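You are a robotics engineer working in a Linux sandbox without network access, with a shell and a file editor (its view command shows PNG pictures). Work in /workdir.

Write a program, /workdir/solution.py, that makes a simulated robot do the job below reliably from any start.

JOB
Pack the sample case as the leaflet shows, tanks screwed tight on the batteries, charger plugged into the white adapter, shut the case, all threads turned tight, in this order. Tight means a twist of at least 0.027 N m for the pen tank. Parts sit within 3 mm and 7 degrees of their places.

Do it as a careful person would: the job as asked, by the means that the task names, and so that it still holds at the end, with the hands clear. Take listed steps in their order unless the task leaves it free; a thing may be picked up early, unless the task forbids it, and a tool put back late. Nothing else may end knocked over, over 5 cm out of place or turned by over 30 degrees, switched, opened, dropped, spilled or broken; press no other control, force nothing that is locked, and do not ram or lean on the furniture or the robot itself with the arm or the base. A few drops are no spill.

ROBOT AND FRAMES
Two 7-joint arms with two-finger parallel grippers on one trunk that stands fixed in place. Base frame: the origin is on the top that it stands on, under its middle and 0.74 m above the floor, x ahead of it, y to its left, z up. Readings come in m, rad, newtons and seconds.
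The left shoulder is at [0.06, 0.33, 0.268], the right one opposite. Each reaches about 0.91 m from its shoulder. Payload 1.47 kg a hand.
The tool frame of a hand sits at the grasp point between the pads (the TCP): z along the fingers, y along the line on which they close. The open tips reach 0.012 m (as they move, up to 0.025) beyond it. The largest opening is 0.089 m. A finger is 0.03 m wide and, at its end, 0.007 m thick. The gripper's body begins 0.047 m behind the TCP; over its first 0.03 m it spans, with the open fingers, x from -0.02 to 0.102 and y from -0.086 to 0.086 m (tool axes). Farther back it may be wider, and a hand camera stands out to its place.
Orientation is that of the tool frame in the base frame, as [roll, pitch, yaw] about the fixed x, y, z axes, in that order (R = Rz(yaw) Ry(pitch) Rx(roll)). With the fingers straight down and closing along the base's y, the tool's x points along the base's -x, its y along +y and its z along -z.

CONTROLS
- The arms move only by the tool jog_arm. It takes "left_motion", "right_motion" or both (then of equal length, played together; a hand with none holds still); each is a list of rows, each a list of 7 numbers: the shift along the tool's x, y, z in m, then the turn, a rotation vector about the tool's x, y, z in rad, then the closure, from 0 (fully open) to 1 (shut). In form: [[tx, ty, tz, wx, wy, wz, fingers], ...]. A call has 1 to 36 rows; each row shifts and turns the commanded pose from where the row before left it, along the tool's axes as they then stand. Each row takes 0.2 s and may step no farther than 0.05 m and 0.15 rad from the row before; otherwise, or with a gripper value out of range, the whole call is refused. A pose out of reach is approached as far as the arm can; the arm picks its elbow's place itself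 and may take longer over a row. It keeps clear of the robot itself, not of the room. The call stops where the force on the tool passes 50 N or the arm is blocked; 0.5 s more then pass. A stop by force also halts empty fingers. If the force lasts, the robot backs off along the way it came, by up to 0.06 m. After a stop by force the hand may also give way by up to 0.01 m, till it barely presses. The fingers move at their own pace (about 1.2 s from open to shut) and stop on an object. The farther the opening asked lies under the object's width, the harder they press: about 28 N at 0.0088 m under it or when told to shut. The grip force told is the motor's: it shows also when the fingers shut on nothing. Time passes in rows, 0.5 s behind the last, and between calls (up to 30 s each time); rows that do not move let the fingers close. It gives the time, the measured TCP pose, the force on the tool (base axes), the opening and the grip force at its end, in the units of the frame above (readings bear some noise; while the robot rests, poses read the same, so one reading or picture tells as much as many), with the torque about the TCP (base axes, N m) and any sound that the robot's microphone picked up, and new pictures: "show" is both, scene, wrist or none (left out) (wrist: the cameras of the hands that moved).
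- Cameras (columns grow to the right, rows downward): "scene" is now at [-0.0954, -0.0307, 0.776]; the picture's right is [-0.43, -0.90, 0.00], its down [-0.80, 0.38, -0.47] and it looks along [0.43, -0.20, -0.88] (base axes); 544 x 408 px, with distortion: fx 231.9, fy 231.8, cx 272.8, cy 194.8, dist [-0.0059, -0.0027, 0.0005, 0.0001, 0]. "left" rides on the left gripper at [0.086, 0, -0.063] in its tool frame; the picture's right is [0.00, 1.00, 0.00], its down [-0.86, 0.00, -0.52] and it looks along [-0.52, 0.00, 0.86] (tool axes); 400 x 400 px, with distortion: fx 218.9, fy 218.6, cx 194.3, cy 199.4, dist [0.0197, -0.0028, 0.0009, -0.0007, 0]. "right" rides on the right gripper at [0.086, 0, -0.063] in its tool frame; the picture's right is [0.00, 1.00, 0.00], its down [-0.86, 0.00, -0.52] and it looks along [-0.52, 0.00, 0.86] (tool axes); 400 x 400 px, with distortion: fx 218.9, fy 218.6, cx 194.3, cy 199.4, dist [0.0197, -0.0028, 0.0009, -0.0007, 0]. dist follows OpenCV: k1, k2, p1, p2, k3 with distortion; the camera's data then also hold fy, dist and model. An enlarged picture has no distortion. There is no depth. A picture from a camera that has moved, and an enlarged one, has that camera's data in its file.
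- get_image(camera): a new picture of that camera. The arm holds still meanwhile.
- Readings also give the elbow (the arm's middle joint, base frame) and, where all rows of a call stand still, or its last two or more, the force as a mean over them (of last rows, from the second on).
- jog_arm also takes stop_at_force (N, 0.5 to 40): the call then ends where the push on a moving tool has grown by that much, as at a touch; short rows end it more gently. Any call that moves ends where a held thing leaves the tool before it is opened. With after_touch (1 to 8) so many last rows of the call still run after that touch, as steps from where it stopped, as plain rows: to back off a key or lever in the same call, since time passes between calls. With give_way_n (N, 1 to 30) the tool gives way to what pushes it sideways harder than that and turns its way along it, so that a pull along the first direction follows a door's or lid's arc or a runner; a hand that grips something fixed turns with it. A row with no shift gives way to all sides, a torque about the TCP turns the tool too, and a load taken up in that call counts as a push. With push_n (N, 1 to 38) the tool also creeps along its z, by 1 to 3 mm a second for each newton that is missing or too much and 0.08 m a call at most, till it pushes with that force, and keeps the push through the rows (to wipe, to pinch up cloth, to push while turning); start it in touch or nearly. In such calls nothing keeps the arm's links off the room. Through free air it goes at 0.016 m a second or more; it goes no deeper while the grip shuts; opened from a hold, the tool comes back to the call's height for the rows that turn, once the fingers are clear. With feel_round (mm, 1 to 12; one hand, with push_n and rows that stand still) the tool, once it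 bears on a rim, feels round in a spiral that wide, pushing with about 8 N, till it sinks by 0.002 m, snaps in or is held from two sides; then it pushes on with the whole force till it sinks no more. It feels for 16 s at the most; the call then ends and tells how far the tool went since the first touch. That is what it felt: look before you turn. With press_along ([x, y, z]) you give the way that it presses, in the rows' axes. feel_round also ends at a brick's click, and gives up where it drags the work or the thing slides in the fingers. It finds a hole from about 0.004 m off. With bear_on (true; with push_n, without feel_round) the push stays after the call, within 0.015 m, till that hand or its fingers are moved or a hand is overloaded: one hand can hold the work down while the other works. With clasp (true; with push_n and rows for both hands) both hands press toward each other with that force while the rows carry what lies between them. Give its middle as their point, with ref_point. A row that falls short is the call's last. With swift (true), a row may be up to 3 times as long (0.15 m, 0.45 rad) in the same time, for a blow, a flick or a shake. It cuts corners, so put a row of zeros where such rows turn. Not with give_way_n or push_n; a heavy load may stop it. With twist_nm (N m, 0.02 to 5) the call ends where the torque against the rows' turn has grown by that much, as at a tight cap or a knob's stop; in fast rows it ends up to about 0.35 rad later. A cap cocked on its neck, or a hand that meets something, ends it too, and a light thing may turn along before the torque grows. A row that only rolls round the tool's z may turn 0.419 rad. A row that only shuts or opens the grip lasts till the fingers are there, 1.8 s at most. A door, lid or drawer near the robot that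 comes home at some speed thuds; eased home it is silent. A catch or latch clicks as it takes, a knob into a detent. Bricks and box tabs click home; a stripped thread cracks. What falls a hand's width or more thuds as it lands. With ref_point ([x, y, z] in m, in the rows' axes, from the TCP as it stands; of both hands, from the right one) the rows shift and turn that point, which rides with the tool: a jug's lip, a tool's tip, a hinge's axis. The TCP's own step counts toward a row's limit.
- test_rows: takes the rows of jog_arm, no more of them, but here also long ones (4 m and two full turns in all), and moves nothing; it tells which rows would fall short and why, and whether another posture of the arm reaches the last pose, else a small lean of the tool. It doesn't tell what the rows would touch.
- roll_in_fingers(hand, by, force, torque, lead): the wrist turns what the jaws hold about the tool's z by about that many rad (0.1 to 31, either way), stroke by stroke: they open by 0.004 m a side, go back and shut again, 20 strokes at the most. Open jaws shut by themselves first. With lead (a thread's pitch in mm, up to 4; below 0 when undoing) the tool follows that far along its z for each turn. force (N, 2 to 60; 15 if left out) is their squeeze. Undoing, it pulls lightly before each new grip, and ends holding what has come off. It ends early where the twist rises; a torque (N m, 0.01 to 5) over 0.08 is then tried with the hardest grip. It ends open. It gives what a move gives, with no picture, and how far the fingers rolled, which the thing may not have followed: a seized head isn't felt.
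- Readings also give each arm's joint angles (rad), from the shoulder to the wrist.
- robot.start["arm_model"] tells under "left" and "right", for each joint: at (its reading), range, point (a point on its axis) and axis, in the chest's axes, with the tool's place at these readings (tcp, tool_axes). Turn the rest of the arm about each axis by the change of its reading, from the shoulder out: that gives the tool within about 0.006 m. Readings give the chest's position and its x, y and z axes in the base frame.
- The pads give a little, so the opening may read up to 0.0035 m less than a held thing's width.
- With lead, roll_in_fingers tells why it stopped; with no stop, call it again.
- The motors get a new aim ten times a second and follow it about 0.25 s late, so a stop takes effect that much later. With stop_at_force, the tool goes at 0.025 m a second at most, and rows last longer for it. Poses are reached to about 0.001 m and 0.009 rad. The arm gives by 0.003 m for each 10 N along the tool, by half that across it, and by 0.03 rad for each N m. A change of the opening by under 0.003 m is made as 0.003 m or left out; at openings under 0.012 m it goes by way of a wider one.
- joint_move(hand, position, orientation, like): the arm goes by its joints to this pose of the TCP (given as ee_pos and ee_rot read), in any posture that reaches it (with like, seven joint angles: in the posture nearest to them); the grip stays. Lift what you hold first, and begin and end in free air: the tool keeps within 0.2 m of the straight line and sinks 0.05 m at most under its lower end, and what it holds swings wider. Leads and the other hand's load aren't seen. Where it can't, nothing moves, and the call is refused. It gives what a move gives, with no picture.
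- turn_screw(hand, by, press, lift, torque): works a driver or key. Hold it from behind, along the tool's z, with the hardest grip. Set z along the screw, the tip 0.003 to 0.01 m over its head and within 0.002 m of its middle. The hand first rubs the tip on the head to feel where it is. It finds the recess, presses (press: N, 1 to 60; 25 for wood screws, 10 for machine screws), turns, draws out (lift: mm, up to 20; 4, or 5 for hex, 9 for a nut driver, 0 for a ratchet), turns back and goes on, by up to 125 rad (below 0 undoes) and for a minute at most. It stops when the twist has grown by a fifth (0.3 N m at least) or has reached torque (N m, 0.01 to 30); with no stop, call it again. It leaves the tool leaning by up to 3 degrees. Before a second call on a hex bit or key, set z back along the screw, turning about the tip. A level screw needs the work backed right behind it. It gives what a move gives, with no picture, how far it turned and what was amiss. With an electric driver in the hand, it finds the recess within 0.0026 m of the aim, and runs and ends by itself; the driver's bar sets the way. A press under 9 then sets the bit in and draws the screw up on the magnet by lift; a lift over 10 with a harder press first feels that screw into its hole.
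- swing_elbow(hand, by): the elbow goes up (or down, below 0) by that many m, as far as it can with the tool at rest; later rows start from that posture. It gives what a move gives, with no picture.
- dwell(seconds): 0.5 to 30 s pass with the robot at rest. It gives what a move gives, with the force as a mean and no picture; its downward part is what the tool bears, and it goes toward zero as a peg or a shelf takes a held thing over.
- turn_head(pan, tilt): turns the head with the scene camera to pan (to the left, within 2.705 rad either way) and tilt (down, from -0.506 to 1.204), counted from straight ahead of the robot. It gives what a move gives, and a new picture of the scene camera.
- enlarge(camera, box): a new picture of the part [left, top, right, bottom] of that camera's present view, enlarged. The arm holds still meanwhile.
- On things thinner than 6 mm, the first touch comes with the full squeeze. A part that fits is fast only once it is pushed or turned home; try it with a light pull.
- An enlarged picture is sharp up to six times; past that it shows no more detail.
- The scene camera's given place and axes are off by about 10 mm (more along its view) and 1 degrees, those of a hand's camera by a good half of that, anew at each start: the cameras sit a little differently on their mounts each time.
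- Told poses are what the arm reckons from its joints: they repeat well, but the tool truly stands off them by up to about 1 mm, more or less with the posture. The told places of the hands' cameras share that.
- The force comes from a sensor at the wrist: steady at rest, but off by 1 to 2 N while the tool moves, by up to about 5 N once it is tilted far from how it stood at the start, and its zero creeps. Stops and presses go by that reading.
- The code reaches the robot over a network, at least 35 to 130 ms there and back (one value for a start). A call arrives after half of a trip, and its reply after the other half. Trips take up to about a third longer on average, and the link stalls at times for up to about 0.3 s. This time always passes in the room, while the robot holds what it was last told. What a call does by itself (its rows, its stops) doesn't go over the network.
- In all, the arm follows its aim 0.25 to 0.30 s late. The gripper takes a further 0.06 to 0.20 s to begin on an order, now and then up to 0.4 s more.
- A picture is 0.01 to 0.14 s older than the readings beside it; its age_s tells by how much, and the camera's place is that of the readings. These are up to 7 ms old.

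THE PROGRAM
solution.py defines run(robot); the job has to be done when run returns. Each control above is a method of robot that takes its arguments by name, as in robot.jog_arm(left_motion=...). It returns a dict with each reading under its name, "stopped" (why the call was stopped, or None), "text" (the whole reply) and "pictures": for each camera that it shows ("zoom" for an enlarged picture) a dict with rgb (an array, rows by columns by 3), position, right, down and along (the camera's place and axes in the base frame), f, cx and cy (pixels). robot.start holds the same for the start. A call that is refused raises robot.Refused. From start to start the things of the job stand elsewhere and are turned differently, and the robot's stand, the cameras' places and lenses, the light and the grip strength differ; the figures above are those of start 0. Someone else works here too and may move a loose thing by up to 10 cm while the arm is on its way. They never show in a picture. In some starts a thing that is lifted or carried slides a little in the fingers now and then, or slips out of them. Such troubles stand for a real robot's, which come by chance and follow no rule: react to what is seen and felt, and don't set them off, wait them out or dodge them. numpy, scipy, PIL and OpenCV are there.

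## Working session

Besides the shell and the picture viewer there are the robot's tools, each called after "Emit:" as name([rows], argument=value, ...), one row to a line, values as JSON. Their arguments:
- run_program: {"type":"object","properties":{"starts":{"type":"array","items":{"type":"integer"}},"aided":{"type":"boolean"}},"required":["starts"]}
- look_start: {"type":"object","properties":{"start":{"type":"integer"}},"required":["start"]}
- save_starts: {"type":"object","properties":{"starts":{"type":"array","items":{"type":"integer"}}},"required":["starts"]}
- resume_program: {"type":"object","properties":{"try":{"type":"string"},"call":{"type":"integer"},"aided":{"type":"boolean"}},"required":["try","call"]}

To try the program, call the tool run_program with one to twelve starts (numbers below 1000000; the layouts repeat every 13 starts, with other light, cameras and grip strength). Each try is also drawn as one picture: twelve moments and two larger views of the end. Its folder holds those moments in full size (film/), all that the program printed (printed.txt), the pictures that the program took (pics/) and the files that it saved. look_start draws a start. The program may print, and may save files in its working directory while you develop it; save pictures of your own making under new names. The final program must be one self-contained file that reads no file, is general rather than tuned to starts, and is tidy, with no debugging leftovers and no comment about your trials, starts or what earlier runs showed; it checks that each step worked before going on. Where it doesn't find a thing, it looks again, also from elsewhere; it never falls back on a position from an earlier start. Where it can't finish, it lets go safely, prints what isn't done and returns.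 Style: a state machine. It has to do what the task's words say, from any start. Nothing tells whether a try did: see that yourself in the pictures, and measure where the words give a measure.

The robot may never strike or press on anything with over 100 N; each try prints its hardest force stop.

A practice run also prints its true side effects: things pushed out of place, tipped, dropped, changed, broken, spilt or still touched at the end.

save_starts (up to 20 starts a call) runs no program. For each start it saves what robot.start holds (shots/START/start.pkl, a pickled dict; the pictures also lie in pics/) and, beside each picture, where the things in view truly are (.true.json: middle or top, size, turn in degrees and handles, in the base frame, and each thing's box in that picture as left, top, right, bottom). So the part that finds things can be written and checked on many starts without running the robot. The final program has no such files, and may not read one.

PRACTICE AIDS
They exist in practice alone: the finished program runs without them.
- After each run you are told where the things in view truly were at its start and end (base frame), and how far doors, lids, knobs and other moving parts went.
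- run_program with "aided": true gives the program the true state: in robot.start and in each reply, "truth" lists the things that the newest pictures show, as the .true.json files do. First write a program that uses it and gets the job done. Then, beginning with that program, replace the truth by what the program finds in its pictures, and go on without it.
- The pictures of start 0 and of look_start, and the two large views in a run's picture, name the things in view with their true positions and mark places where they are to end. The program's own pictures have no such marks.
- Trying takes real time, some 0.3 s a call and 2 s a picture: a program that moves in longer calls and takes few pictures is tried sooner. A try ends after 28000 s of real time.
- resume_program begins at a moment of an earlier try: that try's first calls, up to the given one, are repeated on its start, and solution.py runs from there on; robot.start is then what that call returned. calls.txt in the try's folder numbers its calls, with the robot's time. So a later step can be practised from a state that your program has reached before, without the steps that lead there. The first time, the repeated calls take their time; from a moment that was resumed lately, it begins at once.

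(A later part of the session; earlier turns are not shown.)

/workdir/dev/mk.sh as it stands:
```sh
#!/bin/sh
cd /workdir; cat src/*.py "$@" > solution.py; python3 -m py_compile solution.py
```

```bash
cd /workdir; cat src/h_finder.py src/i_handling.py
```

```text
# ---------------------------------------------------------------- finding things

# Where a camera looks (x, y), and toward which side it stands back from there (degrees). Four views cover the work.
VIEWS = [(0.29, -0.25, 0), (0.24, -0.55, 0), (0.26, 0.05, 0), (0.28, 0.2, -30),
         (0.28, -0.06, 35), (0.28, -0.42, -35), (0.28, -0.7, 30), (0.33, -0.1, -20)]
VIEW_MARGIN = 0.02
# Roughly the level on which a stray part rests: among the racks, and on the foam or in it.
STRAY_LEVEL, STRAY_LEVEL_IN_CASE = 0.008, 0.021
GOOD_MERIT, FAIR_MERIT = 0.55, 0.33


class Finder:
    """Searches pictures for the case, its lid, the parts and bare table."""

    def __init__(self, cell):
        self.cell, self.table = cell, work_grid(5 * MM, 0.0)
        self.bare = np.zeros(len(self.table), bool)

    def missing(self):
        return [part for part in self.cell.parts if not part.known]

    def look_at(self, point, distances, toward, slants, swings=(0, -20, 20)):
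        """Bring a camera to look at a point; that of an empty hand rather than a full one, else that of the nearer."""
        nearer = "left" if point[1] > -0.08 else "right"
        for hand in sorted(self.cell.hands.values(), key=lambda hand: (hand.part is not None, hand.side != nearer)):
            choices = [[hand.viewing(point, distance, toward + swing * DEG, slant * DEG)]
                       for distance in distances for slant in slants for swing in swings]
            planner = hand.planner(FULL_OPENING, other_parked=True)
            if any(planner.postures(poses, VIEW_MARGIN) for poses in choices):
                hand.other.park()
                if hand.part is None:
                    hand.open_to(FULL_OPENING)
                hand.reach(choices, VIEW_MARGIN)
                return hand
        raise Trouble("no camera gets to the place")

    def visit(self, x, y, toward):
        """An overview and what hides things in it. The case is sought in it at once if its place is not known."""
        picture = self.look_at((x, y, RACK_HEIGHT), (0.31, 0.35), toward * DEG, (30, 40)).overview()
        if not self.cell.case_known:
            self.find_case(picture)
        hidden = self.cell.screen(margin=2 * MM)
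        self.note_bare(picture, hidden)
        return picture, hidden

    def find_case(self, picture):
        cell, before = self.cell, self.cell.case
        places = work_grid(5 * MM, FOAM_TOP)
        tones = picture.sample(picture.tones, picture.pixels(places)[None])[0]
        greyish = (np.abs(np.diff(tones)).max(1) < 0.1) & (np.abs(tones.mean(1)) < 0.7)
        places = places[greyish & picture.shows(picture.pixels(places))]
        if not len(places):
            return
        score = contrast_score(picture, FOAM_POINTS[::7], FOAM_ACROSS[::7], FOAM_BRIGHTER[::7], 4 * MM)
        moves = np.eye(6)[[0, 1, 5]] * [[3 * MM], [3 * MM], [2 * DEG]]
        poses = spread_out(places, [turn(z=yaw * DEG) for yaw in range(-72, 73, 4)])
        cell.case = search(score, poses, moves, 20)[0][0]
        try:
            cell.measure_case(picture)
            if before is None:
                self.read_tags(picture)
        except Trouble:
            cell.case, cell.case_known = before, False

    def read_tags(self, picture):
        """Give each bottle and pen the pocket that bears its colour; the last of a kind gets the pocket that is left."""
        def agreement(colour, x, y):
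            spots = apply(self.cell.case, np.array([(x + dx, y + dy, 0) for dx in (-2, 0, 2) for dy in (-1, 1)]) * MM)
            return picture.sample(picture.likeness(colour), picture.pixels(spots)[None]).mean()

        def agreements(rows):
            return sorted(agreement(colour, BOTTLE_TAG_X, y) for colour, y in zip(BOTTLE_COLOURS, rows))

        bottle_rows = max(itertools.permutations(BOTTLE_ROWS), key=lambda rows: sum(agreements(rows)))
        pen_rows = sorted(PEN_ROWS, key=lambda x: agreement("purple", x, PEN_TAG_Y))
        self.cell.note("tags", np.array(agreements(bottle_rows)), np.array([agreement("purple", x, PEN_TAG_Y) for x in pen_rows]), bottle_rows, pen_rows)
        if agreements(bottle_rows)[1] < 0.1:
            raise Trouble("the tags cannot be read")
        seats = {f"{colour} bottle": placed_at(-8.5, y, -0.2, 180) for colour, y in zip(BOTTLE_COLOURS, bottle_rows)}
        seats |= {f"{colour} battery": placed_at(x, -31, -0.75, 90) for colour, x in zip(PEN_COLOURS, pen_rows)}
        for item in self.cell.items:
            item.seat = seats.get(item.name, item.seat)

    def find_lid(self):
        """Measure how far the lid stands open, from the outline of its free end."""
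        cell, angles = self.cell, np.arange(-2, 112) * DEG

        def agreement(angle):
            pose = cell.lid(angle) @ shift(z=LID_THICKNESS / 2)
            points, across, colours = LID.outline(apply(inv(pose), picture.eye), 5 * MM)
            seen = (points[:, 0] > LID_LENGTH / 3) & ~picture.conceals(apply(pose, points), hidden)
            brighter = np.where(colours[1] == "outside", 1, -1)
            score = contrast_score(picture, points[seen], across[seen], brighter[seen], 2 * MM)
            return score(pose[None])[0] if seen.sum() > 30 else 0.0

        for swing in (0, 25, -25):
            toward = heading(cell.case[:3, 0]) + swing * DEG
            hand = self.look_at(apply(cell.lid(75 * DEG), (0.12, 0, 0)), (0.28, 0.33), toward, (25, 35))
            picture, hidden = hand.look(), cell.screen(margin=2 * MM)
            scores = [agreement(angle) for angle in angles]
            cell.note("lid at", angles[np.argmax(scores)] / DEG, max(scores))
            if max(scores) > 0.35:
                cell.lid_angle = angles[np.argmax(scores)]
                return
        raise Trouble("the lid is not made out")

    def note_bare(self, picture, hidden):
        """The table is bare where a picture shows it smooth and in its usual tint, which is yellower than the boards."""
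        sharp, soft = (picture.sample(cv2.GaussianBlur(picture.tones, (0, 0), blur), picture.pixels(self.table)[None])[0]
                       for blur in (2, 5))
        likely = (np.abs(sharp - soft).max(1) < 0.035) & (sharp[:, 0] - sharp[:, 2] > 0.15)
        likely &= ~picture.conceals(self.table, hidden) & (self.table[:, 0] < WORK_AREA[1, 0] + 0.03)
        if likely.any():
            tints = np.diff(sharp)
            self.bare |= likely & (np.abs(tints - np.median(tints[likely], 0)).max(1) < 0.08)

    def resting_places(self, part, stance, near, yaws=range(0, 360, 45), count=5):
        """Poses in a stance on bare table, at a few spots well apart, the nearest first."""
        borders, clutter = cKDTree(self.table[~self.bare, :2]), self.cell.clutter(part)

        def roomy(points):
            return np.minimum(borders.query(points[:, :2])[0], ball_distance(clutter, points)) > 0.032

        inside = ((self.table[:, :2] > WORK_AREA[0]) & (self.table[:, :2] < WORK_AREA[1])).all(1)
        spots = self.table[inside & roomy(self.table)]
        spots = spots[np.argsort(np.linalg.norm(spots[:, :2] - near[:2], axis=1))]
        while len(spots) and count:
            poses = [shift(*spots[0]) @ turn(z=yaw * DEG) @ part.shape.resting(stance) for yaw in yaws]
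            poses = [pose for pose in poses if roomy(part.shape.balls(pose)[:, :3]).all()]
            yield from poses
            spots = spots[np.linalg.norm(spots - spots[0], axis=1) > (0.06 if poses else 0.01)]
            count -= bool(poses)

    def find_parts(self, views, least_merit, on_racks=False, parts=None):
        """Look for all that is missing; the parts with strong colours first, as they rule places out for the others."""
        for part in sorted(parts or self.missing(), key=lambda part: (part.colour in SHADES, -part.shape.size[0])):
            stances = [raised(part.stances()[0], part.height) @ shift(*-part.shape.middle)]
            if not on_racks:
                part.shape = COIL if part.shape is RACKED_COIL else part.shape
                stances = [raised(part.shape.resting(stance), STRAY_LEVEL) for stance in part.stances()]
            found = [candidate for view in views for stance in stances
                     for hunch in self.hunches(*view, part, stance, on_racks) for candidate in self.examine(*view, part, hunch)]
            self.cell.note("find", part.name, np.array(sorted([f[1] for f in found])[::-1][:5]))
            _, merit, pose = max(found, key=lambda candidate: candidate[0], default=(0, 0, None))
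            if merit > least_merit:
                part.pose, part.known, part.level_known = pose, True, on_racks
                if on_racks:
                    self.cell.racks[part] = part.shape.balls(raised(pose, -0.01))

    def vacant(self, places):
        """Which places are not taken up by a part that is known."""
        return np.all([np.ones(len(places), bool)] + [part.shape.distance(pose, places) > 4 * MM
                                                      for part, pose in self.cell.whereabouts().items()], 0)

    def open_places(self, picture, hidden, height, on_racks):
        """Vacant points of a level that the picture shows, and not behind the lid. In the case the level is higher."""
        cell, places = self.cell, work_grid(3 * MM, height)
        places = places[picture.shows(picture.pixels(places), 8)]
        free = ~hidden(picture.eye, places)
        if cell.case_known:
            in_case = box_distance(cell.case, (0.09, 0.126, 0.05), places) < 0
            places[in_case, 2] += STRAY_LEVEL_IN_CASE - STRAY_LEVEL
            free &= ~(in_case & on_racks)
            for share in np.linspace(0, 0.8, 20):
                free &= box_distance(*cell.lid_boxes()[-1], places + share * (picture.eye - places)) > 0
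        return places[free & self.vacant(places)]

    def hunches(self, picture, hidden, part, stance, on_racks, count=4):
        """The poses, well apart, at which the colours of a part in this stance roughly agree with the picture."""
        middle = apply(stance, part.shape.middle)
        places = self.open_places(picture, hidden, middle[2], on_racks)
        if not len(places):
            return
        likeness = picture.likeness(part.colour).astype(np.float32)
        blobs = cv2.GaussianBlur(likeness, (0, 0), 4) - cv2.GaussianBlur(likeness, (0, 0), 25)
        pixels = picture.pixels(places + 0.007 * UP).astype(int).clip(0, picture.size - 1)
        places = places[np.argsort(-blobs[pixels[:, 1], pixels[:, 0]])[:1500]]
        yaws = [0] if part.is_round and on_end(stance) else range(0, 360, 12)
        poses = spread_out(places - middle, [turn(z=yaw * DEG) @ stance for yaw in yaws])
        score = colour_score(picture, part.shape, apply(inv(stance), 0.3 * UP), 2.5 * MM)
        values, middles = in_batches(score, poses), apply(poses, part.shape.middle)
        for _ in range(count):
            best = values.argmax()
            if values[best] < 0.25:
                return
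            yield poses[best]
            values[np.linalg.norm(middles - middles[best], axis=1) < 0.02] = 0

    def examine(self, picture, hidden, part, hunch):
        """A hunch made exact, with either end ahead: how it ranks, its merit and its pose."""
        for start in (hunch,) if on_end(hunch) else (hunch, part.reversed(hunch)):
            pose, score, share = locate(part.shape, start, [(picture, hidden)], *ON_ITS_LEVEL)
            middle = apply(pose, part.shape.middle)
            doubts = sum(np.linalg.norm(failure[:3, 3] - middle) < 0.035 for failure in part.failures)
            concealed = picture.conceals(part.shape.points(pose), hidden).mean()
            merit = score * np.sqrt(share) * min(1.2 - concealed, 1) - 0.05 * doubts
            if self.vacant(middle[None])[0]:
                yield merit + 0.3 * mark_contrast(picture, part, pose), merit, part.alike(pose, start)

    def pinpoint(self, part):
        """Two close views, one slanting and one steep, tell how a stray part lies. Should they not, the spot is doubted."""
        swings, views, failures = (0, -45, 45, -90, 90, -135, 135), [], part.failures
        try:
            for slants in ((40, 32), (3, 10, 18)):
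                hand = self.look_at(part.centre, (0.18, 0.24, 0.32), 0.0, slants, swings)
                views.append(self.cell.view_of(hand, part, 0.03))
        finally:
            part.known, doubted = False, failures + [shift(*part.centre)] * 4
            part.failures = doubted if len(views) < 2 else []
        self.find_parts(views[1:], FAIR_MERIT, parts=[part])
        part.failures = doubted
        if not part.known:
            raise Trouble(f"the {part.name} is not where it seemed to be")
        ranks = []
        for start in (part.pose, part.reversed(part.pose)):
            pose, score, share = locate(part.shape, start, views, *ANYHOW)
            marked = max(mark_contrast(picture, part, pose) for picture, _ in views)
            ranks.append((score * np.sqrt(share) + 0.3 * marked, score * np.sqrt(share), part.alike(pose, start)))
            self.cell.note("pinpoint", score, share, marked, apply(pose, part.shape.middle) / MM, pose[:3, 0])
        _, merit, part.pose = max(ranks, key=lambda rank: rank[0])
        part.known = part.level_known = merit > FAIR_MERIT
        if not part.known:
            raise Trouble(f"the {part.name} is not made out from close by")
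        part.failures = failures


def mark_contrast(picture, part, pose):
    """How plainly a part's mark shows, from 0 to 1; where it faces away, nothing speaks for it or against it."""
    if part.mark is None:
        return 0.0
    spot, facing, step = map(np.array, part.mark)
    if angle_between(facing, apply(inv(pose), picture.eye) - spot) > 78 * DEG:
        return 0.25
    pixels = picture.pixels(apply(pose, [spot, spot - step, spot + step]))
    mark, *sides = picture.sample(picture.likeness(part.colour), pixels[None])[0]
    return np.clip(np.mean(sides) - mark, 0, 1)


# ---------------------------------------------------------------- picking and placing

LIFT = 0.05
PLAY = 0.004
LEAST_EFFORT, GOOD_COST, FAIR_COST = 0.3, 4.0, 8.0


def effort(hand, grip, pose, load=NO_LOAD):
    """How awkward it is for a hand to come down with a grip on a part at this pose; infinite where it cannot."""
    tool, planner = pose @ grip.pose, hand.planner(grip.width + 2 * PLAY, load, other_parked=True)
    found = planner.postures([raised(tool, LIFT), tool], CHOICE_MARGIN)
    return found[0][0] if found else np.inf


def from_above(tool):
    return tool[2, 2] < -np.cos(66 * DEG)


def taking_effort(hand, part, grip, pose):
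    """The effort to take a part; it is greater where the fingers find little room or have failed before."""
    tool, fingers, cell = pose @ grip.pose, finger_balls(grip.width + 2 * PLAY), hand.cell
    if not from_above(tool):
        return np.inf
    centres = apply(tool, fingers[:, :3])
    distances = [ball_distance(cell.clutter(part), centres)] + [box_distance(*box, centres) for box in cell.floors()]
    squeeze = max(np.max(fingers[:, 3] - distances), 0)
    failures = sum(close_by(tool, failure, 0.012, 15 * DEG) for failure in part.failures)
    return effort(hand, grip, pose) + (squeeze / (4 * MM)) ** 2 + 4 * failures


def bringing_effort(hand, part, grip, goals):
    load = part.shape.balls(inv(grip.pose))
    return sum(effort(hand, grip, goal, load) for goal in goals)


def choose_grip(hands, part, pose, goals):
    """The cost, hand, grip and pose of the best way to take a part and bring it to each of the goals.

    A part that looks the same when it is rolled may be taken as if it were.
    """
    best = np.inf, None, None, None
    rolls = (0, 45, -45, 90, -90, 135, -135, 180) if part.stands else (0,) if part.is_round else (0, 180)
    for grip, hand in itertools.product(part.grips, hands):
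        cost = grip.drawback + 0.5 * hands.index(hand)
        if cost + LEAST_EFFORT < best[0]:
            cost += bringing_effort(hand, part, grip, goals)
        for roll in rolls:
            rolled, total = pose @ turn(x=roll * DEG), cost + 1.5 * abs(roll) * DEG * part.stands
            if total + LEAST_EFFORT < best[0]:
                total += taking_effort(hand, part, grip, rolled)
                best = min(best, (total, hand, grip, rolled), key=lambda option: option[0])
    return best


def choose_detour(finder, hands, part, takers, goals):
    """The hand, grip and resting place by which a part gets nearer to where one of the takers has a fitting grip on it."""
    def next_cost(rest):
        if part.uprightness(rest) == 1:
            return choose_grip(takers, part, rest, goals)[0]
        return min((2 * taking_effort(hand, part, grip, rest) for grip, stance in part.spare_grips(rest) for hand in hands
                    if part.uprightness(stance) > part.uprightness(rest)), default=np.inf)

    options = [(grip.drawback + taking_effort(hand, part, grip, part.pose) - 3 * part.uprightness(stance), hand, grip, stance)
               for grip, stance in part.spare_grips(part.pose) for hand in hands]
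    options = sorted((option for option in options if np.isfinite(option[0])), key=lambda option: option[0])
    for (_, hand, grip, stance), limit in itertools.product(options[:8], (GOOD_COST, FAIR_COST)):
        for rest in finder.resting_places(part, stance, part.centre):
            if bringing_effort(hand, part, grip, [rest]) < limit / 2 and next_cost(rest) < limit:
                return hand, grip, rest
    return None


def pick(cell, hand, part, grip, set_down=None):
    hand.other.park()
    hand.open_to(grip.width + 2 * PLAY)
    part.failures.append(part.pose @ grip.pose)
    hand.reach([[raised(part.pose @ grip.pose, LIFT), part.pose @ grip.pose]], load=NO_LOAD)
    cell.measure_resting(part, [cell.view_of(hand, part)])
    tool = part.pose @ grip.pose
    hand.move(raised(tool, 0.025))
    hand.settle(raised(tool, 0.02), (0, 0, 0.02), 0.6 * MM)
    part.known = False
    if hand.move(raised(hand.aim, -0.02), 0.025, stop_at_force=6):
        if hand.tool[2, 3] - tool[2, 3] > 3 * MM:
            raise Trouble(f"the {hand.side} hand met something on its way to the {part.name}")
        hand.move(raised(hand.aim, MM))
    hand.grasp(part, part.pose, grip.width)
    part.known, hand.set_down = True, set_down
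    part.failures.pop()
    lift(hand)


def lift(hand):
    hand.move(raised(hand.aim, LIFT), 0.05)
    hand.entry = hand.aim


def put_down(cell, hand, goals):
    """Lower the held part at the first of the poses that can be reached, until it rests there."""
    part, tools = hand.part, (goal @ inv(hand.hold) for goal in goals)
    hand.other.park()
    goal = hand.reach([raised(tool, LIFT), tool] for tool in tools if from_above(tool))[1] @ hand.hold
    cell.check_hold(hand)
    tool = goal @ inv(hand.hold)
    hand.creep(raised(tool, 0.012), "the table")
    if not hand.move(raised(tool, -0.008), 0.006, stop_at_force=3):
        raise Trouble(f"the {part.name} found no rest")
    hand.release(PLAY)
    part.pose, part.level_known = goal, True
    part.known = part.shape.size[0] < 0.05 or not on_end(goal)
    lift(hand)


def finger_depth(cell, hand, tool):
    """How deep the finger tips would be in the foam at this pose, where it has no opening for them."""
    corners = [(x, side * (hand.opening / 2 + 0.0035), finger_tip(hand.opening) - 0.004)
               for x in (-0.012, 0.012) for side in (-1, 1)]
    corners = apply(inv(cell.case) @ tool, corners)
    return np.max(0.004 - corners[in_pockets(corners) == 0, 2], initial=0)


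def place(cell, hand):
    """Lower the held part into its pocket; where it bears on the rim, try a little to the sides."""
    part = hand.part
    hand.other.park()
    tool = cell.case @ part.seat @ inv(hand.hold)
    hand.reach([[raised(tool, LIFT), tool]])
    depth = FOAM_TOP - part.shape.points(cell.case @ part.seat)[:, 2].min()
    cell.check_case(hand)
    seat = cell.case @ part.seat
    for height in (depth + 0.012, depth + 0.003):
        cell.check_hold(hand)
        hand.creep(raised(seat @ inv(hand.hold), height), "the case")
    tool, middle = seat @ inv(hand.hold), apply(hand.hold, part.shape.middle)
    ahead = unit(seat[:3, 2 if part.stands else 0] * (1, 1, 0))
    for forth, aside in ((0, 0), (1, 0), (-1, 0), (0, 1), (0, -1), (2, 0), (-2, 0)):
        hand.settle(shift(*0.8 * MM * (forth * ahead + aside * np.cross(UP, ahead))) @ raised(tool, height), middle)
        hand.move(raised(hand.aim, -height - MM), 0.008, stop_at_force=4)
        short = (apply(hand.tool, middle) - apply(tool, middle))[2]
        cell.note("seat", part.name, (apply(hand.tool, middle) - apply(tool, middle)) @ cell.case[:3, :3] / MM, hand.read("wrist_force"), "fd", finger_depth(cell, hand, tool) / MM)
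        if short < max(0.55 * depth, min(finger_depth(cell, hand, tool) + MM, depth - 3 * MM)):
            hand.release(2.5 * MM)
            part.packed = True
            lift(hand)
            hand.open_to(hand.opening + 0.035)
            return check_seat(cell, hand.look(part.shape.points(seat), 0.012), part)
    raise Trouble(f"the {part.name} does not go into its pocket")


def check_seat(cell, picture, part):
    """Make sure that a part lies in its pocket; if it does not, it counts as still to be found and packed."""
    seat, screen = cell.case @ part.seat, cell.screen(part)

    def hidden(eye, points):
        return screen(eye, points) | (points[:, 2] < seat[2, 3] - part.seat[2, 3] - 1.5 * MM)

    pose, share = fit([(picture, shape_outline(part.shape, hidden))], seat, [2 * MM, 2 * MM, 0.05 * MM, 0.002, 0.002, 0.04], 2 * MM,
                      pivot=part.shape.middle)
    error = offset(seat @ shift(*part.shape.middle), pose @ shift(*part.shape.middle))
    score = colour_score(picture, part.shape, apply(inv(pose), picture.eye), MM,
                         lambda points: picture.conceals(apply(pose, points), hidden))(pose[None])[0]
    cell.note("seated", part.name, score, share, error[:3] @ cell.case[:3, :3] / MM, error[3:] @ cell.case[:3, :3] / DEG)
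    if share < 0.3 or np.linalg.norm(error[:3]) > 4 * MM or angle_between(pose[:3, 0], seat[:3, 0]) > 7 * DEG:
        part.packed = part.known = False
        raise Trouble(f"the {part.name} does not lie in its pocket")
```

```bash
cd /workdir; cat src/j_pens.py
```

```text
# ---------------------------------------------------------------- screwing a tank on a battery

# Where the hands meet: the pose of the thread, with the pen's axis rising toward the left hand.
MEETINGS = [shift(x, y, 0.1) @ turn(z=90 * DEG) @ turn(y=-35 * DEG) for x, y in ((0.34, 0.0), (0.37, 0.0), (0.38, -0.1))]
MOUTHPIECE = 0.009
# The left hand on a tank's mouthpiece, its z along the tank and its camera to one side.
END_GRIP = shift(0.0487 + finger_tip(MOUTHPIECE)) @ frame((0, 0, 0), (0, 1, 0), (-1, 0, 0))
CAMERA_SWEEP = np.array([(0.093 * np.cos(angle), 0.093 * np.sin(angle), -0.075, 0.021) for angle in SIDES[::3]])
FIRST_TURN = 3.0
THREAD_PITCH_MM = 0.5
TIGHT_NM = 0.05


class PenShop:
    """The right hand holds a battery, the left hand screws a tank on it."""

    def __init__(self, cell):
        self.cell, self.left, self.right = cell, cell.hands["left"], cell.hands["right"]

    def tanks(self):
        return [item.mate for item in self.cell.items if item.mate and item.is_round]

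    def meet(self, swing):
        """The right hand presents its part, and the left hand lines up behind it with room to roll by an angle."""
        left, right = self.left, self.right
        left.park()
        for meeting in MEETINGS:
            try:
                right.reach([[meeting @ inv(right.hold)]], ROUTE_MARGIN)
                self.cell.check_hold(right)
                goal = right.held @ END_GRIP
                poses = [goal @ shift(z=-0.03), goal, goal @ turn(z=swing / 2), goal @ turn(z=swing)]
                return left.reach([poses], 4 * MM, load=CAMERA_SWEEP if swing else NO_LOAD)
            except NoWay:
                continue
        raise Trouble("the hands find no place to meet")

    def reach_mouthpiece(self):
        """Bring the left fingers round the mouthpiece of what the right hand holds; gives that thing's pose."""
        left, right = self.left, self.right
        left.open_to(0.04)
        self.meet(FIRST_TURN if right.part.loose else 0.0)
        left.creep(right.held @ END_GRIP @ shift(z=-0.005), "the mouthpiece")
        pose = self.cell.sight(left.look(TANK.points(right.held), 0.012), right)
        left.open_to(MOUTHPIECE + 2 * PLAY)
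        left.settle(pose @ END_GRIP, apply(inv(END_GRIP), (0.05, 0, 0)))
        return pose

    def hand_over(self):
        left, right = self.left, self.right
        pose = self.reach_mouthpiece()
        left.grasp(right.part, pose, MOUTHPIECE)
        right.release(0.008)
        right.move(right.aim @ shift(z=-0.04))
        left.entry, right.entry = left.aim, right.aim
        left.hold = aligned(left.hold, inv(END_GRIP))
        self.cell.check_hold(left)

    def joined_pose(self):
        """Where the left hand has to bring the tank; each camera sees the other hand's part from the side."""
        cell, left, right = self.cell, self.left, self.right
        for hand in (left, right):
            cell.check_hold(hand)
        battery_view = left.look(apply(right.held, [(0, 0, 0), (-0.05, 0, 0)]), 0.016)
        tank_view = right.look(apply(left.held, [(0, 0, 0), (0.05, 0, 0)]), 0.016)
        battery, tank = cell.sight(battery_view, right), cell.sight(tank_view, left)
        misfit = combine([(battery_view.eye, left.held, aligned(battery, left.held)),
                          (tank_view.eye, tank, aligned(right.held, tank))])
        self.cell.note("misfit", misfit[:3] @ right.held[:3, :3] / MM, misfit[3:] @ right.held[:3, :3] / DEG)
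        return nudge(left.held, misfit)

    def twist(self, angle, **options):
        left = self.left
        left.follow([left.aim @ left.hold @ turn(x=-part) @ inv(left.hold) for part in np.linspace(0, angle, 22)[1:]], **options)

    def start_thread(self):
        """Set the tank on the battery and turn it until it holds there by itself."""
        left, right = self.left, self.right
        self.meet(FIRST_TURN)
        joined = aligned(right.held, left.held)
        for _ in range(3):
            left.creep(joined @ shift(0.022) @ inv(left.hold), "the battery")
            joined = self.joined_pose()
            if close_by(left.held, joined @ shift(0.022), 2 * MM, 2.5 * DEG):
                break
        axis, unloaded = joined[:3, 0], right.read("wrist_force")
        for aside in np.array([(0, 0), (1, 0), (-1, 0), (0, 1), (0, -1)]) * 1.3 * MM:
            left.settle(joined @ shift(0.006, *aside) @ inv(left.hold), left.hold[:3, 3])
            touched = left.move(shift(*-0.009 * axis) @ left.aim, 0.006, stop_at_force=2.5)
            self.cell.note("touch", touched, apply(inv(joined), left.held[:3, 3]) / MM, left.read("wrist_force"))
            if touched and (left.held[:3, 3] - joined[:3, 3]) @ axis < 2.8 * MM:
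                break
        else:
            raise Trouble("the tank's stud does not go into the battery")
        self.twist(FIRST_TURN, push_n=4)
        pressed = left.aim
        self.cell.note("turned", apply(inv(joined), left.held[:3, 3]) / MM, left.read("wrist_force"), left.read("ft_torque"))
        for back in (0.0055, 0.007, 0.0085):
            left.move(shift(*back * axis) @ pressed, 0.01)
            holds = (right.read("wrist_force") - unloaded) @ axis > 1.4
            self.cell.note("pulled", (right.read("wrist_force") - unloaded) @ axis, apply(inv(joined), left.held[:3, 3]) / MM, left.read("wrist_force"))
            if holds:
                break
        left.move(shift(*(back - 0.0025) * axis) @ pressed, 0.01)
        if not holds:
            self.twist(-FIRST_TURN)
            raise Trouble("the tank's thread did not take")
        pose = left.held
        left.release(PLAY)
        right.part.join_mate()
        right.part.loose = True
        left.move(aligned(pose, left.tool @ inv(END_GRIP)) @ END_GRIP, 0.02)

    def tighten(self):
        left, pen = self.left, self.right.part
        if np.linalg.norm(left.tool[:3, 3] - (self.right.held @ END_GRIP)[:3, 3]) > 0.008:
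            self.reach_mouthpiece()
        for _ in range(5):
            stopped = left.act("roll_in_fingers", hand="left", by=15.0, force=15, torque=TIGHT_NM, lead=THREAD_PITCH_MM)
            self.cell.note("rolled", self.cell.readings["fingers rolled"], left.opening)
            if stopped and float(self.cell.readings["fingers rolled"]) < 0.3:
                pen.loose = False
                break
        left.open_to(0.025)
        left.move(left.aim @ shift(z=-0.035))
        left.entry = left.aim
        if pen.loose:
            raise Trouble(f"the tank does not get tight on the {pen.name}")


# ---------------------------------------------------------------- plugging the charger in

PLUG_LENGTH = 0.0099
PLUGGING_SPOT = np.array([0.33, 0.24])


def side_views(hand, socket):
    """The poses from which a hand's camera sees the standing adapter's narrow side."""
    across = heading(socket[:3, 1] * np.sign(socket[1, 1]) * -hand.arm.mirror)
    return [[hand.viewing(socket[:3, 3], distance, across + swing * DEG, slant * DEG)]
            for swing in (0, 20, -20, 35, -35) for distance, slant in ((0.26, 55), (0.32, 55), (0.32, 40))]


def standing_places(finder, charger):
    """Poses of the adapter, socket up, at which one hand can plug the charger in while the other one looks on."""
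    cell = finder.cell
    ways = [(hand, grip) for hand in cell.hands.values() for grip in charger.grips
            if np.isfinite(bringing_effort(hand, charger, grip, [cell.case @ charger.seat]))]
    for stand in finder.resting_places(charger.mate, inv(UPRIGHT), PLUGGING_SPOT, (-40, 0, 40), count=10):
        for hand, grip in ways:
            onlooker = hand.other.planner(FULL_OPENING, other_parked=True)
            if (bringing_effort(hand, charger, grip, [stand]) < 1.5
                    and any(onlooker.postures(poses) for poses in side_views(hand.other, stand))):
                yield stand
                break


def sight_plug(cell, hand):
    """Find how the held charger stands to the socket. Its own camera cannot tell its tilt, so the other one looks too."""
    adapter, other = hand.part.mate, hand.other
    both = np.vstack([CHARGER.points(hand.held), ADAPTER.points(adapter.pose)])
    side_view = other.look(both, 0.012)
    cell.measure_resting(adapter, [(side_view, cell.screen(adapter))])
    from_side = side_view.eye, cell.sight(side_view, hand), adapter.pose
    own_view = hand.look(both, 0.012)
    cell.measure_held(hand, own_view)
    cell.measure_resting(adapter, [(own_view, cell.screen(adapter))])
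    misfit = combine([from_side, (own_view.eye, hand.held, adapter.pose)])
    cell.note("plug misfit", misfit[:3] @ adapter.pose[:3, :3] / MM, misfit[3:] @ adapter.pose[:3, :3] / DEG)
    hand.hold = inv(hand.tool) @ nudge(adapter.pose, -misfit)


def plug_in(cell, hand):
    """Push the held charger down into the adapter, which stands on the table with its socket up."""
    charger, adapter, other = hand.part, hand.part.mate, hand.other
    other.park()
    tool, height = adapter.pose @ inv(hand.hold), 0.013
    hand.reach([[raised(tool, 0.035), tool]])
    cell.measure_resting(adapter, [cell.view_of(hand, adapter)])
    hand.creep(raised(adapter.pose @ inv(hand.hold), 0.025), "the adapter")
    other.open_to(FULL_OPENING)
    other.reach(side_views(other, adapter.pose), ROUTE_MARGIN)
    sight_plug(cell, hand)
    socket = adapter.pose
    for aside, forth in ((0, 0), (0, 1), (0, -1), (1, 0), (-1, 0), (0, 2), (0, -2)):
        tool = socket @ shift(0, 0.7 * MM * aside, 0.7 * MM * forth) @ inv(hand.hold)
        hand.settle(raised(tool, height), apply(hand.hold, (PLUG_LENGTH, 0, 0)), 0.25 * MM)
        hand.move(raised(hand.aim, 0.004 - height), 0.005, stop_at_force=5)
        cell.note("entered", apply(inv(socket), hand.held[:3, 3]) / MM, hand.read("wrist_force"))
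        if hand.held[2, 3] - socket[2, 3] < PLUG_LENGTH - 1.7 * MM:
            break
    else:
        raise Trouble("the plug does not find the socket")
    cell.sounds.clear()
    for force in (18, 26):
        hand.move(raised(hand.aim, -0.018), 0.008, stop_at_force=force)
        cell.note("pushed", apply(inv(socket), hand.held[:3, 3]) / MM, hand.read("wrist_force"), cell.sounds)
        if cell.sounds or hand.held[2, 3] - socket[2, 3] < MM:
            charger.join_mate()
            return lift(hand)
    raise Trouble("the plug does not go home")


# ---------------------------------------------------------------- the lid

PUSH_POINT = 0.158
ROOMY_LID, WIDE_LID = 85 * DEG, 94 * DEG


def open_lid(cell):
    """Ease back a lid that leans over the rear pockets, with the edge of the shut fingers on its rim."""
    def pusher(angle, aside):
        rim = apply(cell.lid(angle), (LID_LENGTH, aside, 0))
        leaning = pointing_down(heading(cell.case[:3, 0]), 105 * DEG - cell.lid_angle)
        return shift(*rim) @ leaning @ shift(0.0155, 0, 0.014 - finger_tip(0))

    angles = np.r_[cell.lid_angle - 10 * DEG, np.arange(WIDE_LID, cell.lid_angle - 2 * DEG, -1.5 * DEG)[::-1]]
    strokes = [[pusher(angle, aside) for angle in angles] for aside in (0.05, 0.09)]
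    hand = cell.hands["left"]
    hand.other.park()
    hand.open_to(0)
    stroke = hand.reach(strokes, walls=ROOM)
    cell.lid_angle, cell.case_known = None, False
    hand.follow(stroke[1:], stop_at_force=6)
    cell.note("opened", hand.read("wrist_force"))
    hand.back_out()


def lid_pusher(cell, angle, lean, aside, gap=0.0):
    """The pose in which a rounded corner of the shut fingers lies on the lid's top, or their edge on its rim."""
    into = max(angle + lean - 90 * DEG, 0)
    standoff = LID_THICKNESS + gap + (0.004 + (LID_LENGTH - PUSH_POINT) * np.sin(into)) / np.cos(into)
    corner = apply(cell.lid(angle), (PUSH_POINT, aside, standoff))
    return shift(*corner) @ pointing_down(heading(cell.case[:3, 0]), lean) @ shift(-0.012, 0, 0.004 - finger_tip(0))


def lid_stroke(cell, lean, aside):
    """The poses from over the lid's back, down behind it and along its arc until it is shut."""
    behind = lid_pusher(cell, cell.lid_angle, lean, aside, 0.018)
    angles = [angle for angle in np.r_[111:20:-3, 20:1:-1] * DEG if angle < cell.lid_angle]
    return [raised(behind, 0.04), behind] + [lid_pusher(cell, angle, lean, aside) for angle in angles + [0.0]]


def choose_lid_stroke(cell):
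    """The hand and the stroke that leave the most room; a push near the lid's middle is preferred."""
    options = []
    for hand in cell.hands.values():
        planner = hand.planner(MM, other_parked=True, walls=ROOM)
        for lean, aside in itertools.product(np.array([20, 30, 40]) * DEG, (0, 0.05, 0.1)):
            stroke = lid_stroke(cell, lean, aside)
            options += [(cost + 6 * aside + lean, hand, stroke)
                        for cost, _ in planner.postures(stroke[:2] + stroke[2::4], CHOICE_MARGIN)[:1]]
    return [option[1:] for option in sorted(options, key=lambda option: option[0])]


def shut_lid(cell):
    """Reach behind the lid, ease it down along its arc and press it home; the catch is heard and the height is felt."""
    for hand, stroke in choose_lid_stroke(cell):
        hand.other.park()
        hand.open_to(0)
        try:
            hand.reach([stroke[:2] + stroke[2::4]], walls=ROOM)
            break
        except NoWay:
            continue
    else:
        raise Trouble("no hand gets behind the lid")
    _, behind, *arc, shut = stroke
    cell.lid_angle = None
    hand.creep(behind, "the back of the lid")
    if not (arc and hand.follow(arc, stop_at_force=10)):
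        hand.move(raised(shut, -0.006), 0.008, stop_at_force=10)
    gap = hand.tool[2, 3] - shut[2, 3]
    cell.note("lid", hand.side, apply(inv(cell.case), shut[:3, 3]), gap / MM, cell.sounds, hand.read("wrist_force"))
    lift(hand)
    if abs(gap) > 2.5 * MM or not any("click" in sound for sound in cell.sounds):
        raise Trouble("the lid did not shut")
    cell.lid_angle = 0.0
```

```bash
cd /workdir; cat src/m_machine.py; ls src; ls runs/035_start42
```

```text
# ---------------------------------------------------------------- the state machine

TRIES_PER_ITEM, STEPS_PER_ITEM = 12, 120
# Besides a failed step, a picture that gives the arithmetic nothing to work on.
MISHAPS = Trouble, ValueError, IndexError, cv2.error


class State(Enum):
    SET_UP = auto()
    SURVEY = auto()
    PLAN = auto()
    SEARCH = auto()
    FIND_LID = auto()
    OPEN_LID = auto()
    PINPOINT = auto()
    PICK = auto()
    PUT_DOWN = auto()
    HAND_OVER = auto()
    START_THREAD = auto()
    TIGHTEN = auto()
    STAND_UP = auto()
    PLUG_IN = auto()
    PLACE = auto()
    INSPECT = auto()
    SHUT = auto()
    RECOVER = auto()
    FINISH = auto()


class Packer:
    """Each state is the method of its name and gives the next state. PLAN reads the next step from what is known.

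    item is the thing that is next in the leaflet's order, and part the one that is being handled for it.
    """

    def __init__(self, robot):
        self.cell = Cell(robot)
        self.finder, self.pens = Finder(self.cell), PenShop(self.cell)
        self.hands = self.left, self.right = self.cell.hands["left"], self.cell.hands["right"]
        self.calibrated, self.surveyed, self.inspected, self.is_shut = set(), False, False, False
        self.item = self.part = None
        self.stands, self.steps, self.troubles = [], [], []

    def run(self):
        state = State.SET_UP
        while state is not State.FINISH:
            step = self.item, state
            self.steps.append(step)
            try:
                state = getattr(self, state.name.lower())()
            except MISHAPS as trouble:
                print(f"{state.name}: {trouble}")
                self.troubles.append(step)
                state = State.RECOVER
            tries, steps = (sum(item is self.item for item, _ in record) for record in (self.troubles, self.steps))
            if tries >= TRIES_PER_ITEM or steps >= STEPS_PER_ITEM:
                state = State.FINISH
        self.finish()

    def set_up(self):
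        for hand in (self.right, self.left):
            if hand not in self.calibrated:
                hand.park(np.add(PARKING[hand.side], (0, 0, 0, 0, 0, 0, 0.4 * len(self.troubles) % 1.5)))
                hand.calibrate()
                self.calibrated.add(hand)
        return State.SURVEY

    def survey(self):
        self.finder.find_parts([self.finder.visit(*view) for view in VIEWS[:4]], GOOD_MERIT, on_racks=True)
        self.surveyed = True
        return State.PLAN

    def plan(self):
        cell = self.cell
        if not self.surveyed:
            return State.SET_UP
        self.item = item = next((item for item in cell.items if not item.packed), None)
        if not cell.case_known or self.finder.missing():
            return State.SEARCH
        if cell.lid_angle is None:
            return State.FIND_LID
        lid_in_way = item and cell.lid_angle < ROOMY_LID
        if lid_in_way and self.left.part is None and self.steps.count((item, State.OPEN_LID)) < 2:
            return State.OPEN_LID
        if not all(part.level_known for part in cell.parts):
            return State.PINPOINT
        if any(hand.part and hand.set_down is not None for hand in self.hands):
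            return State.PUT_DOWN
        if item is None:
            return State.SHUT if self.inspected else State.INSPECT
        mate = item.mate
        mate_waits = mate and not (self.left.part is mate if mate.is_round else self.stands_ready(mate))
        self.part = part = mate if mate_waits else item
        if not cell.holder(part):
            return State.PICK
        if mate_waits:
            return State.HAND_OVER if mate.is_round else State.STAND_UP
        if mate:
            return State.START_THREAD if mate.is_round else State.PLUG_IN
        return State.TIGHTEN if item.loose else State.PLACE

    def search(self):
        cell, finder = self.cell, self.finder
        lost = [None if cell.case_known else cell.case] + [part.pose for part in finder.missing()]
        hints = [pose[:2, 3] for pose in lost if pose is not None]
        views = []
        for view in sorted(VIEWS, key=lambda view: np.linalg.norm(hints[0] - view[:2])) if hints else VIEWS[::-1]:
            views.append(finder.visit(*view))
            finder.find_parts(views[-1:], GOOD_MERIT)
            if len(views) in (3, len(VIEWS)):
                finder.find_parts(views, FAIR_MERIT if len(views) > 3 else (FAIR_MERIT + GOOD_MERIT) / 2)
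            if cell.case_known and not finder.missing():
                return State.PLAN
        names = [part.name for part in finder.missing()] + ([] if cell.case_known else ["case"])
        raise Trouble("not found: " + ", ".join(names))

    def find_lid(self):
        self.finder.find_lid()
        return State.PLAN

    def open_lid(self):
        open_lid(self.cell)
        return State.PLAN

    def pinpoint(self):
        self.finder.pinpoint(next(part for part in self.cell.parts if not part.level_known))
        return State.PLAN

    def stands_ready(self, adapter):
        return not self.cell.holder(adapter) and any(close_by(adapter.pose @ turn(x=roll), stand, 0.02, 20 * DEG)
                                                     for stand in self.stands for roll in (0, np.pi))

    def errand(self):
        """Which hands may take the present part, the likelier first, and where they then have to bring it."""
        item, part = self.item, self.part
        hands = [self.left, self.right] if part.centre[1] > -0.25 else [self.right, self.left]
        seat = self.cell.case @ item.seat
        if item.loose or item.mate and item.is_round:
            return [self.right], [MEETINGS[0], seat] if part is item else [MEETINGS[0]]
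        if part is not item:
            self.stands = list(itertools.islice(standing_places(self.finder, item), 4))
            return hands, self.stands[:1]
        return hands, [item.mate.pose, seat] if item.mate else [seat]

    def pick(self):
        """Take the part with a grip that serves its errand; if there is none, take it to put it down where there is."""
        part, (takers, goals) = self.part, self.errand()
        free = [hand for hand in self.hands if hand.part is None]
        cost, hand, grip, pose = choose_grip([hand for hand in takers if hand in free], part, part.pose, goals)
        self.cell.note("pick", part.name, hand and hand.side, grip and part.grips.index(grip), cost)
        if cost > FAIR_COST and any(taker.part for taker in takers):
            for taker in takers:
                taker.set_down = []
        elif cost > FAIR_COST and (detour := choose_detour(self.finder, free, part, takers, goals)):
            hand, grip, rest = detour
            self.cell.note("detour", hand.side, grip.width, rest[:3, 3], rest[:3, 0])
            pick(self.cell, hand, part, grip, set_down=[rest])
        elif hand:
            part.pose = pose
            pick(self.cell, hand, part, grip)
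        else:
            raise Trouble(f"no grip suits the {part.name}")
        return State.PLAN

    def empty(self, hand):
        """Put the held part down: at a preferred pose, else on bare table nearby, as upright as the grip allows."""
        part, preferred, hand.set_down = hand.part, hand.set_down or [], []
        stances = [turn(x=quarter * 90 * DEG) for quarter in range(4)] + [UPRIGHT, inv(UPRIGHT)]
        anywhere = (rest for stance in sorted(stances, key=lambda stance: -part.uprightness(stance))
                    if from_above(stance @ inv(hand.hold))
                    for rest in self.finder.resting_places(part, stance, hand.held[:3, 3]))
        put_down(self.cell, hand, itertools.chain(preferred, anywhere))

    def put_down(self):
        self.empty(next(hand for hand in self.hands if hand.part and hand.set_down is not None))
        return State.PLAN

    def hand_over(self):
        self.pens.hand_over()
        return State.PLAN

    def start_thread(self):
        self.pens.start_thread()
        return State.PLAN

    def tighten(self):
        self.pens.tighten()
        return State.PLAN

    def stand_up(self):
        put_down(self.cell, self.cell.holder(self.part), self.stands)
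        return State.PLAN

    def plug_in(self):
        plug_in(self.cell, self.cell.holder(self.part))
        return State.PLAN

    def place(self):
        place(self.cell, self.cell.holder(self.part))
        return State.PLAN

    def inspect(self):
        cell = self.cell
        picture = self.finder.look_at(cell.case[:3, 3], (0.2, 0.25), heading(cell.case[:3, 0]), (15, 25, 35)).overview()
        cell.measure_case(picture)
        for item in cell.items:
            check_seat(cell, picture, item)
        cell.sounds.clear()
        self.inspected = True
        return State.PLAN

    def shut(self):
        shut_lid(self.cell)
        self.is_shut = True
        return State.FINISH

    def recover(self):
        """Back the hands out of what they were doing. A step that fails time and again is begun with a new grip."""
        again = self.troubles.count(self.troubles[-1]) % 2 == 0
        for hand in self.hands:
            hand.back_out()
            if again and hand.set_down is None and (hand is self.right or hand.part not in self.pens.tanks()):
                hand.set_down = []
        return State.PLAN

    def finish(self):
        for step, hand in itertools.product((Hand.back_out, self.let_go, Hand.park), self.hands):
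            try:
                step(hand)
            except MISHAPS as trouble:
                print(f"FINISH: {trouble}")
        undone = [f"the {item.name} is not packed" for item in self.cell.items if not item.packed]
        undone += [] if self.is_shut else ["the case is not shut"]
        print("Not done: " + "; ".join(undone) if undone else "The case is packed and shut.")

    def let_go(self, hand):
        if hand.part:
            self.empty(hand)


def run(robot):
    Packer(robot).run()
a_geom.py
b_arm.py
c_shapes.py
d_vision.py
e_models.py
f_parts.py
g_hand.py
h_cell.py
h_finder.py
i_handling.py
j_pens.py
m_machine.py
calls.txt
film
film.png
log.txt
pics
printed.txt
solution.py
v001.pkl
v002.pkl
v003.pkl
v004.pkl
v005.pkl
v006.pkl
v007.pkl
v008.pkl
v009.pkl
v010.pkl
v011.pkl
v012.pkl
v013.pkl
v014.pkl
v015.pkl
v016.pkl
v017.pkl
v018.pkl
v019.pkl
```

```bash
cd /workdir; (timeout 500 python3 dev/sim.py 3 8 2>&1 | tail -20); dev/mk.sh dev/probe.py dev/drop.py
```

```text
3 OK tan:r whi:r tan:r pur:r car:r whi:l cha:l red:r yel:r gre:r bro:r tin:l coi:l coi:l coi:r | gap 12 ('place', 'charger') calls 412 moves 180 10s
8 OK OPEN tan:r whi:r tan:r pur:r car:l whi:l cha:l red:r yel:r gre:r bro:r tin:l coi:l coi:l coi:l | gap 7 ('place', 'tin') calls 408 moves 170 9s
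```

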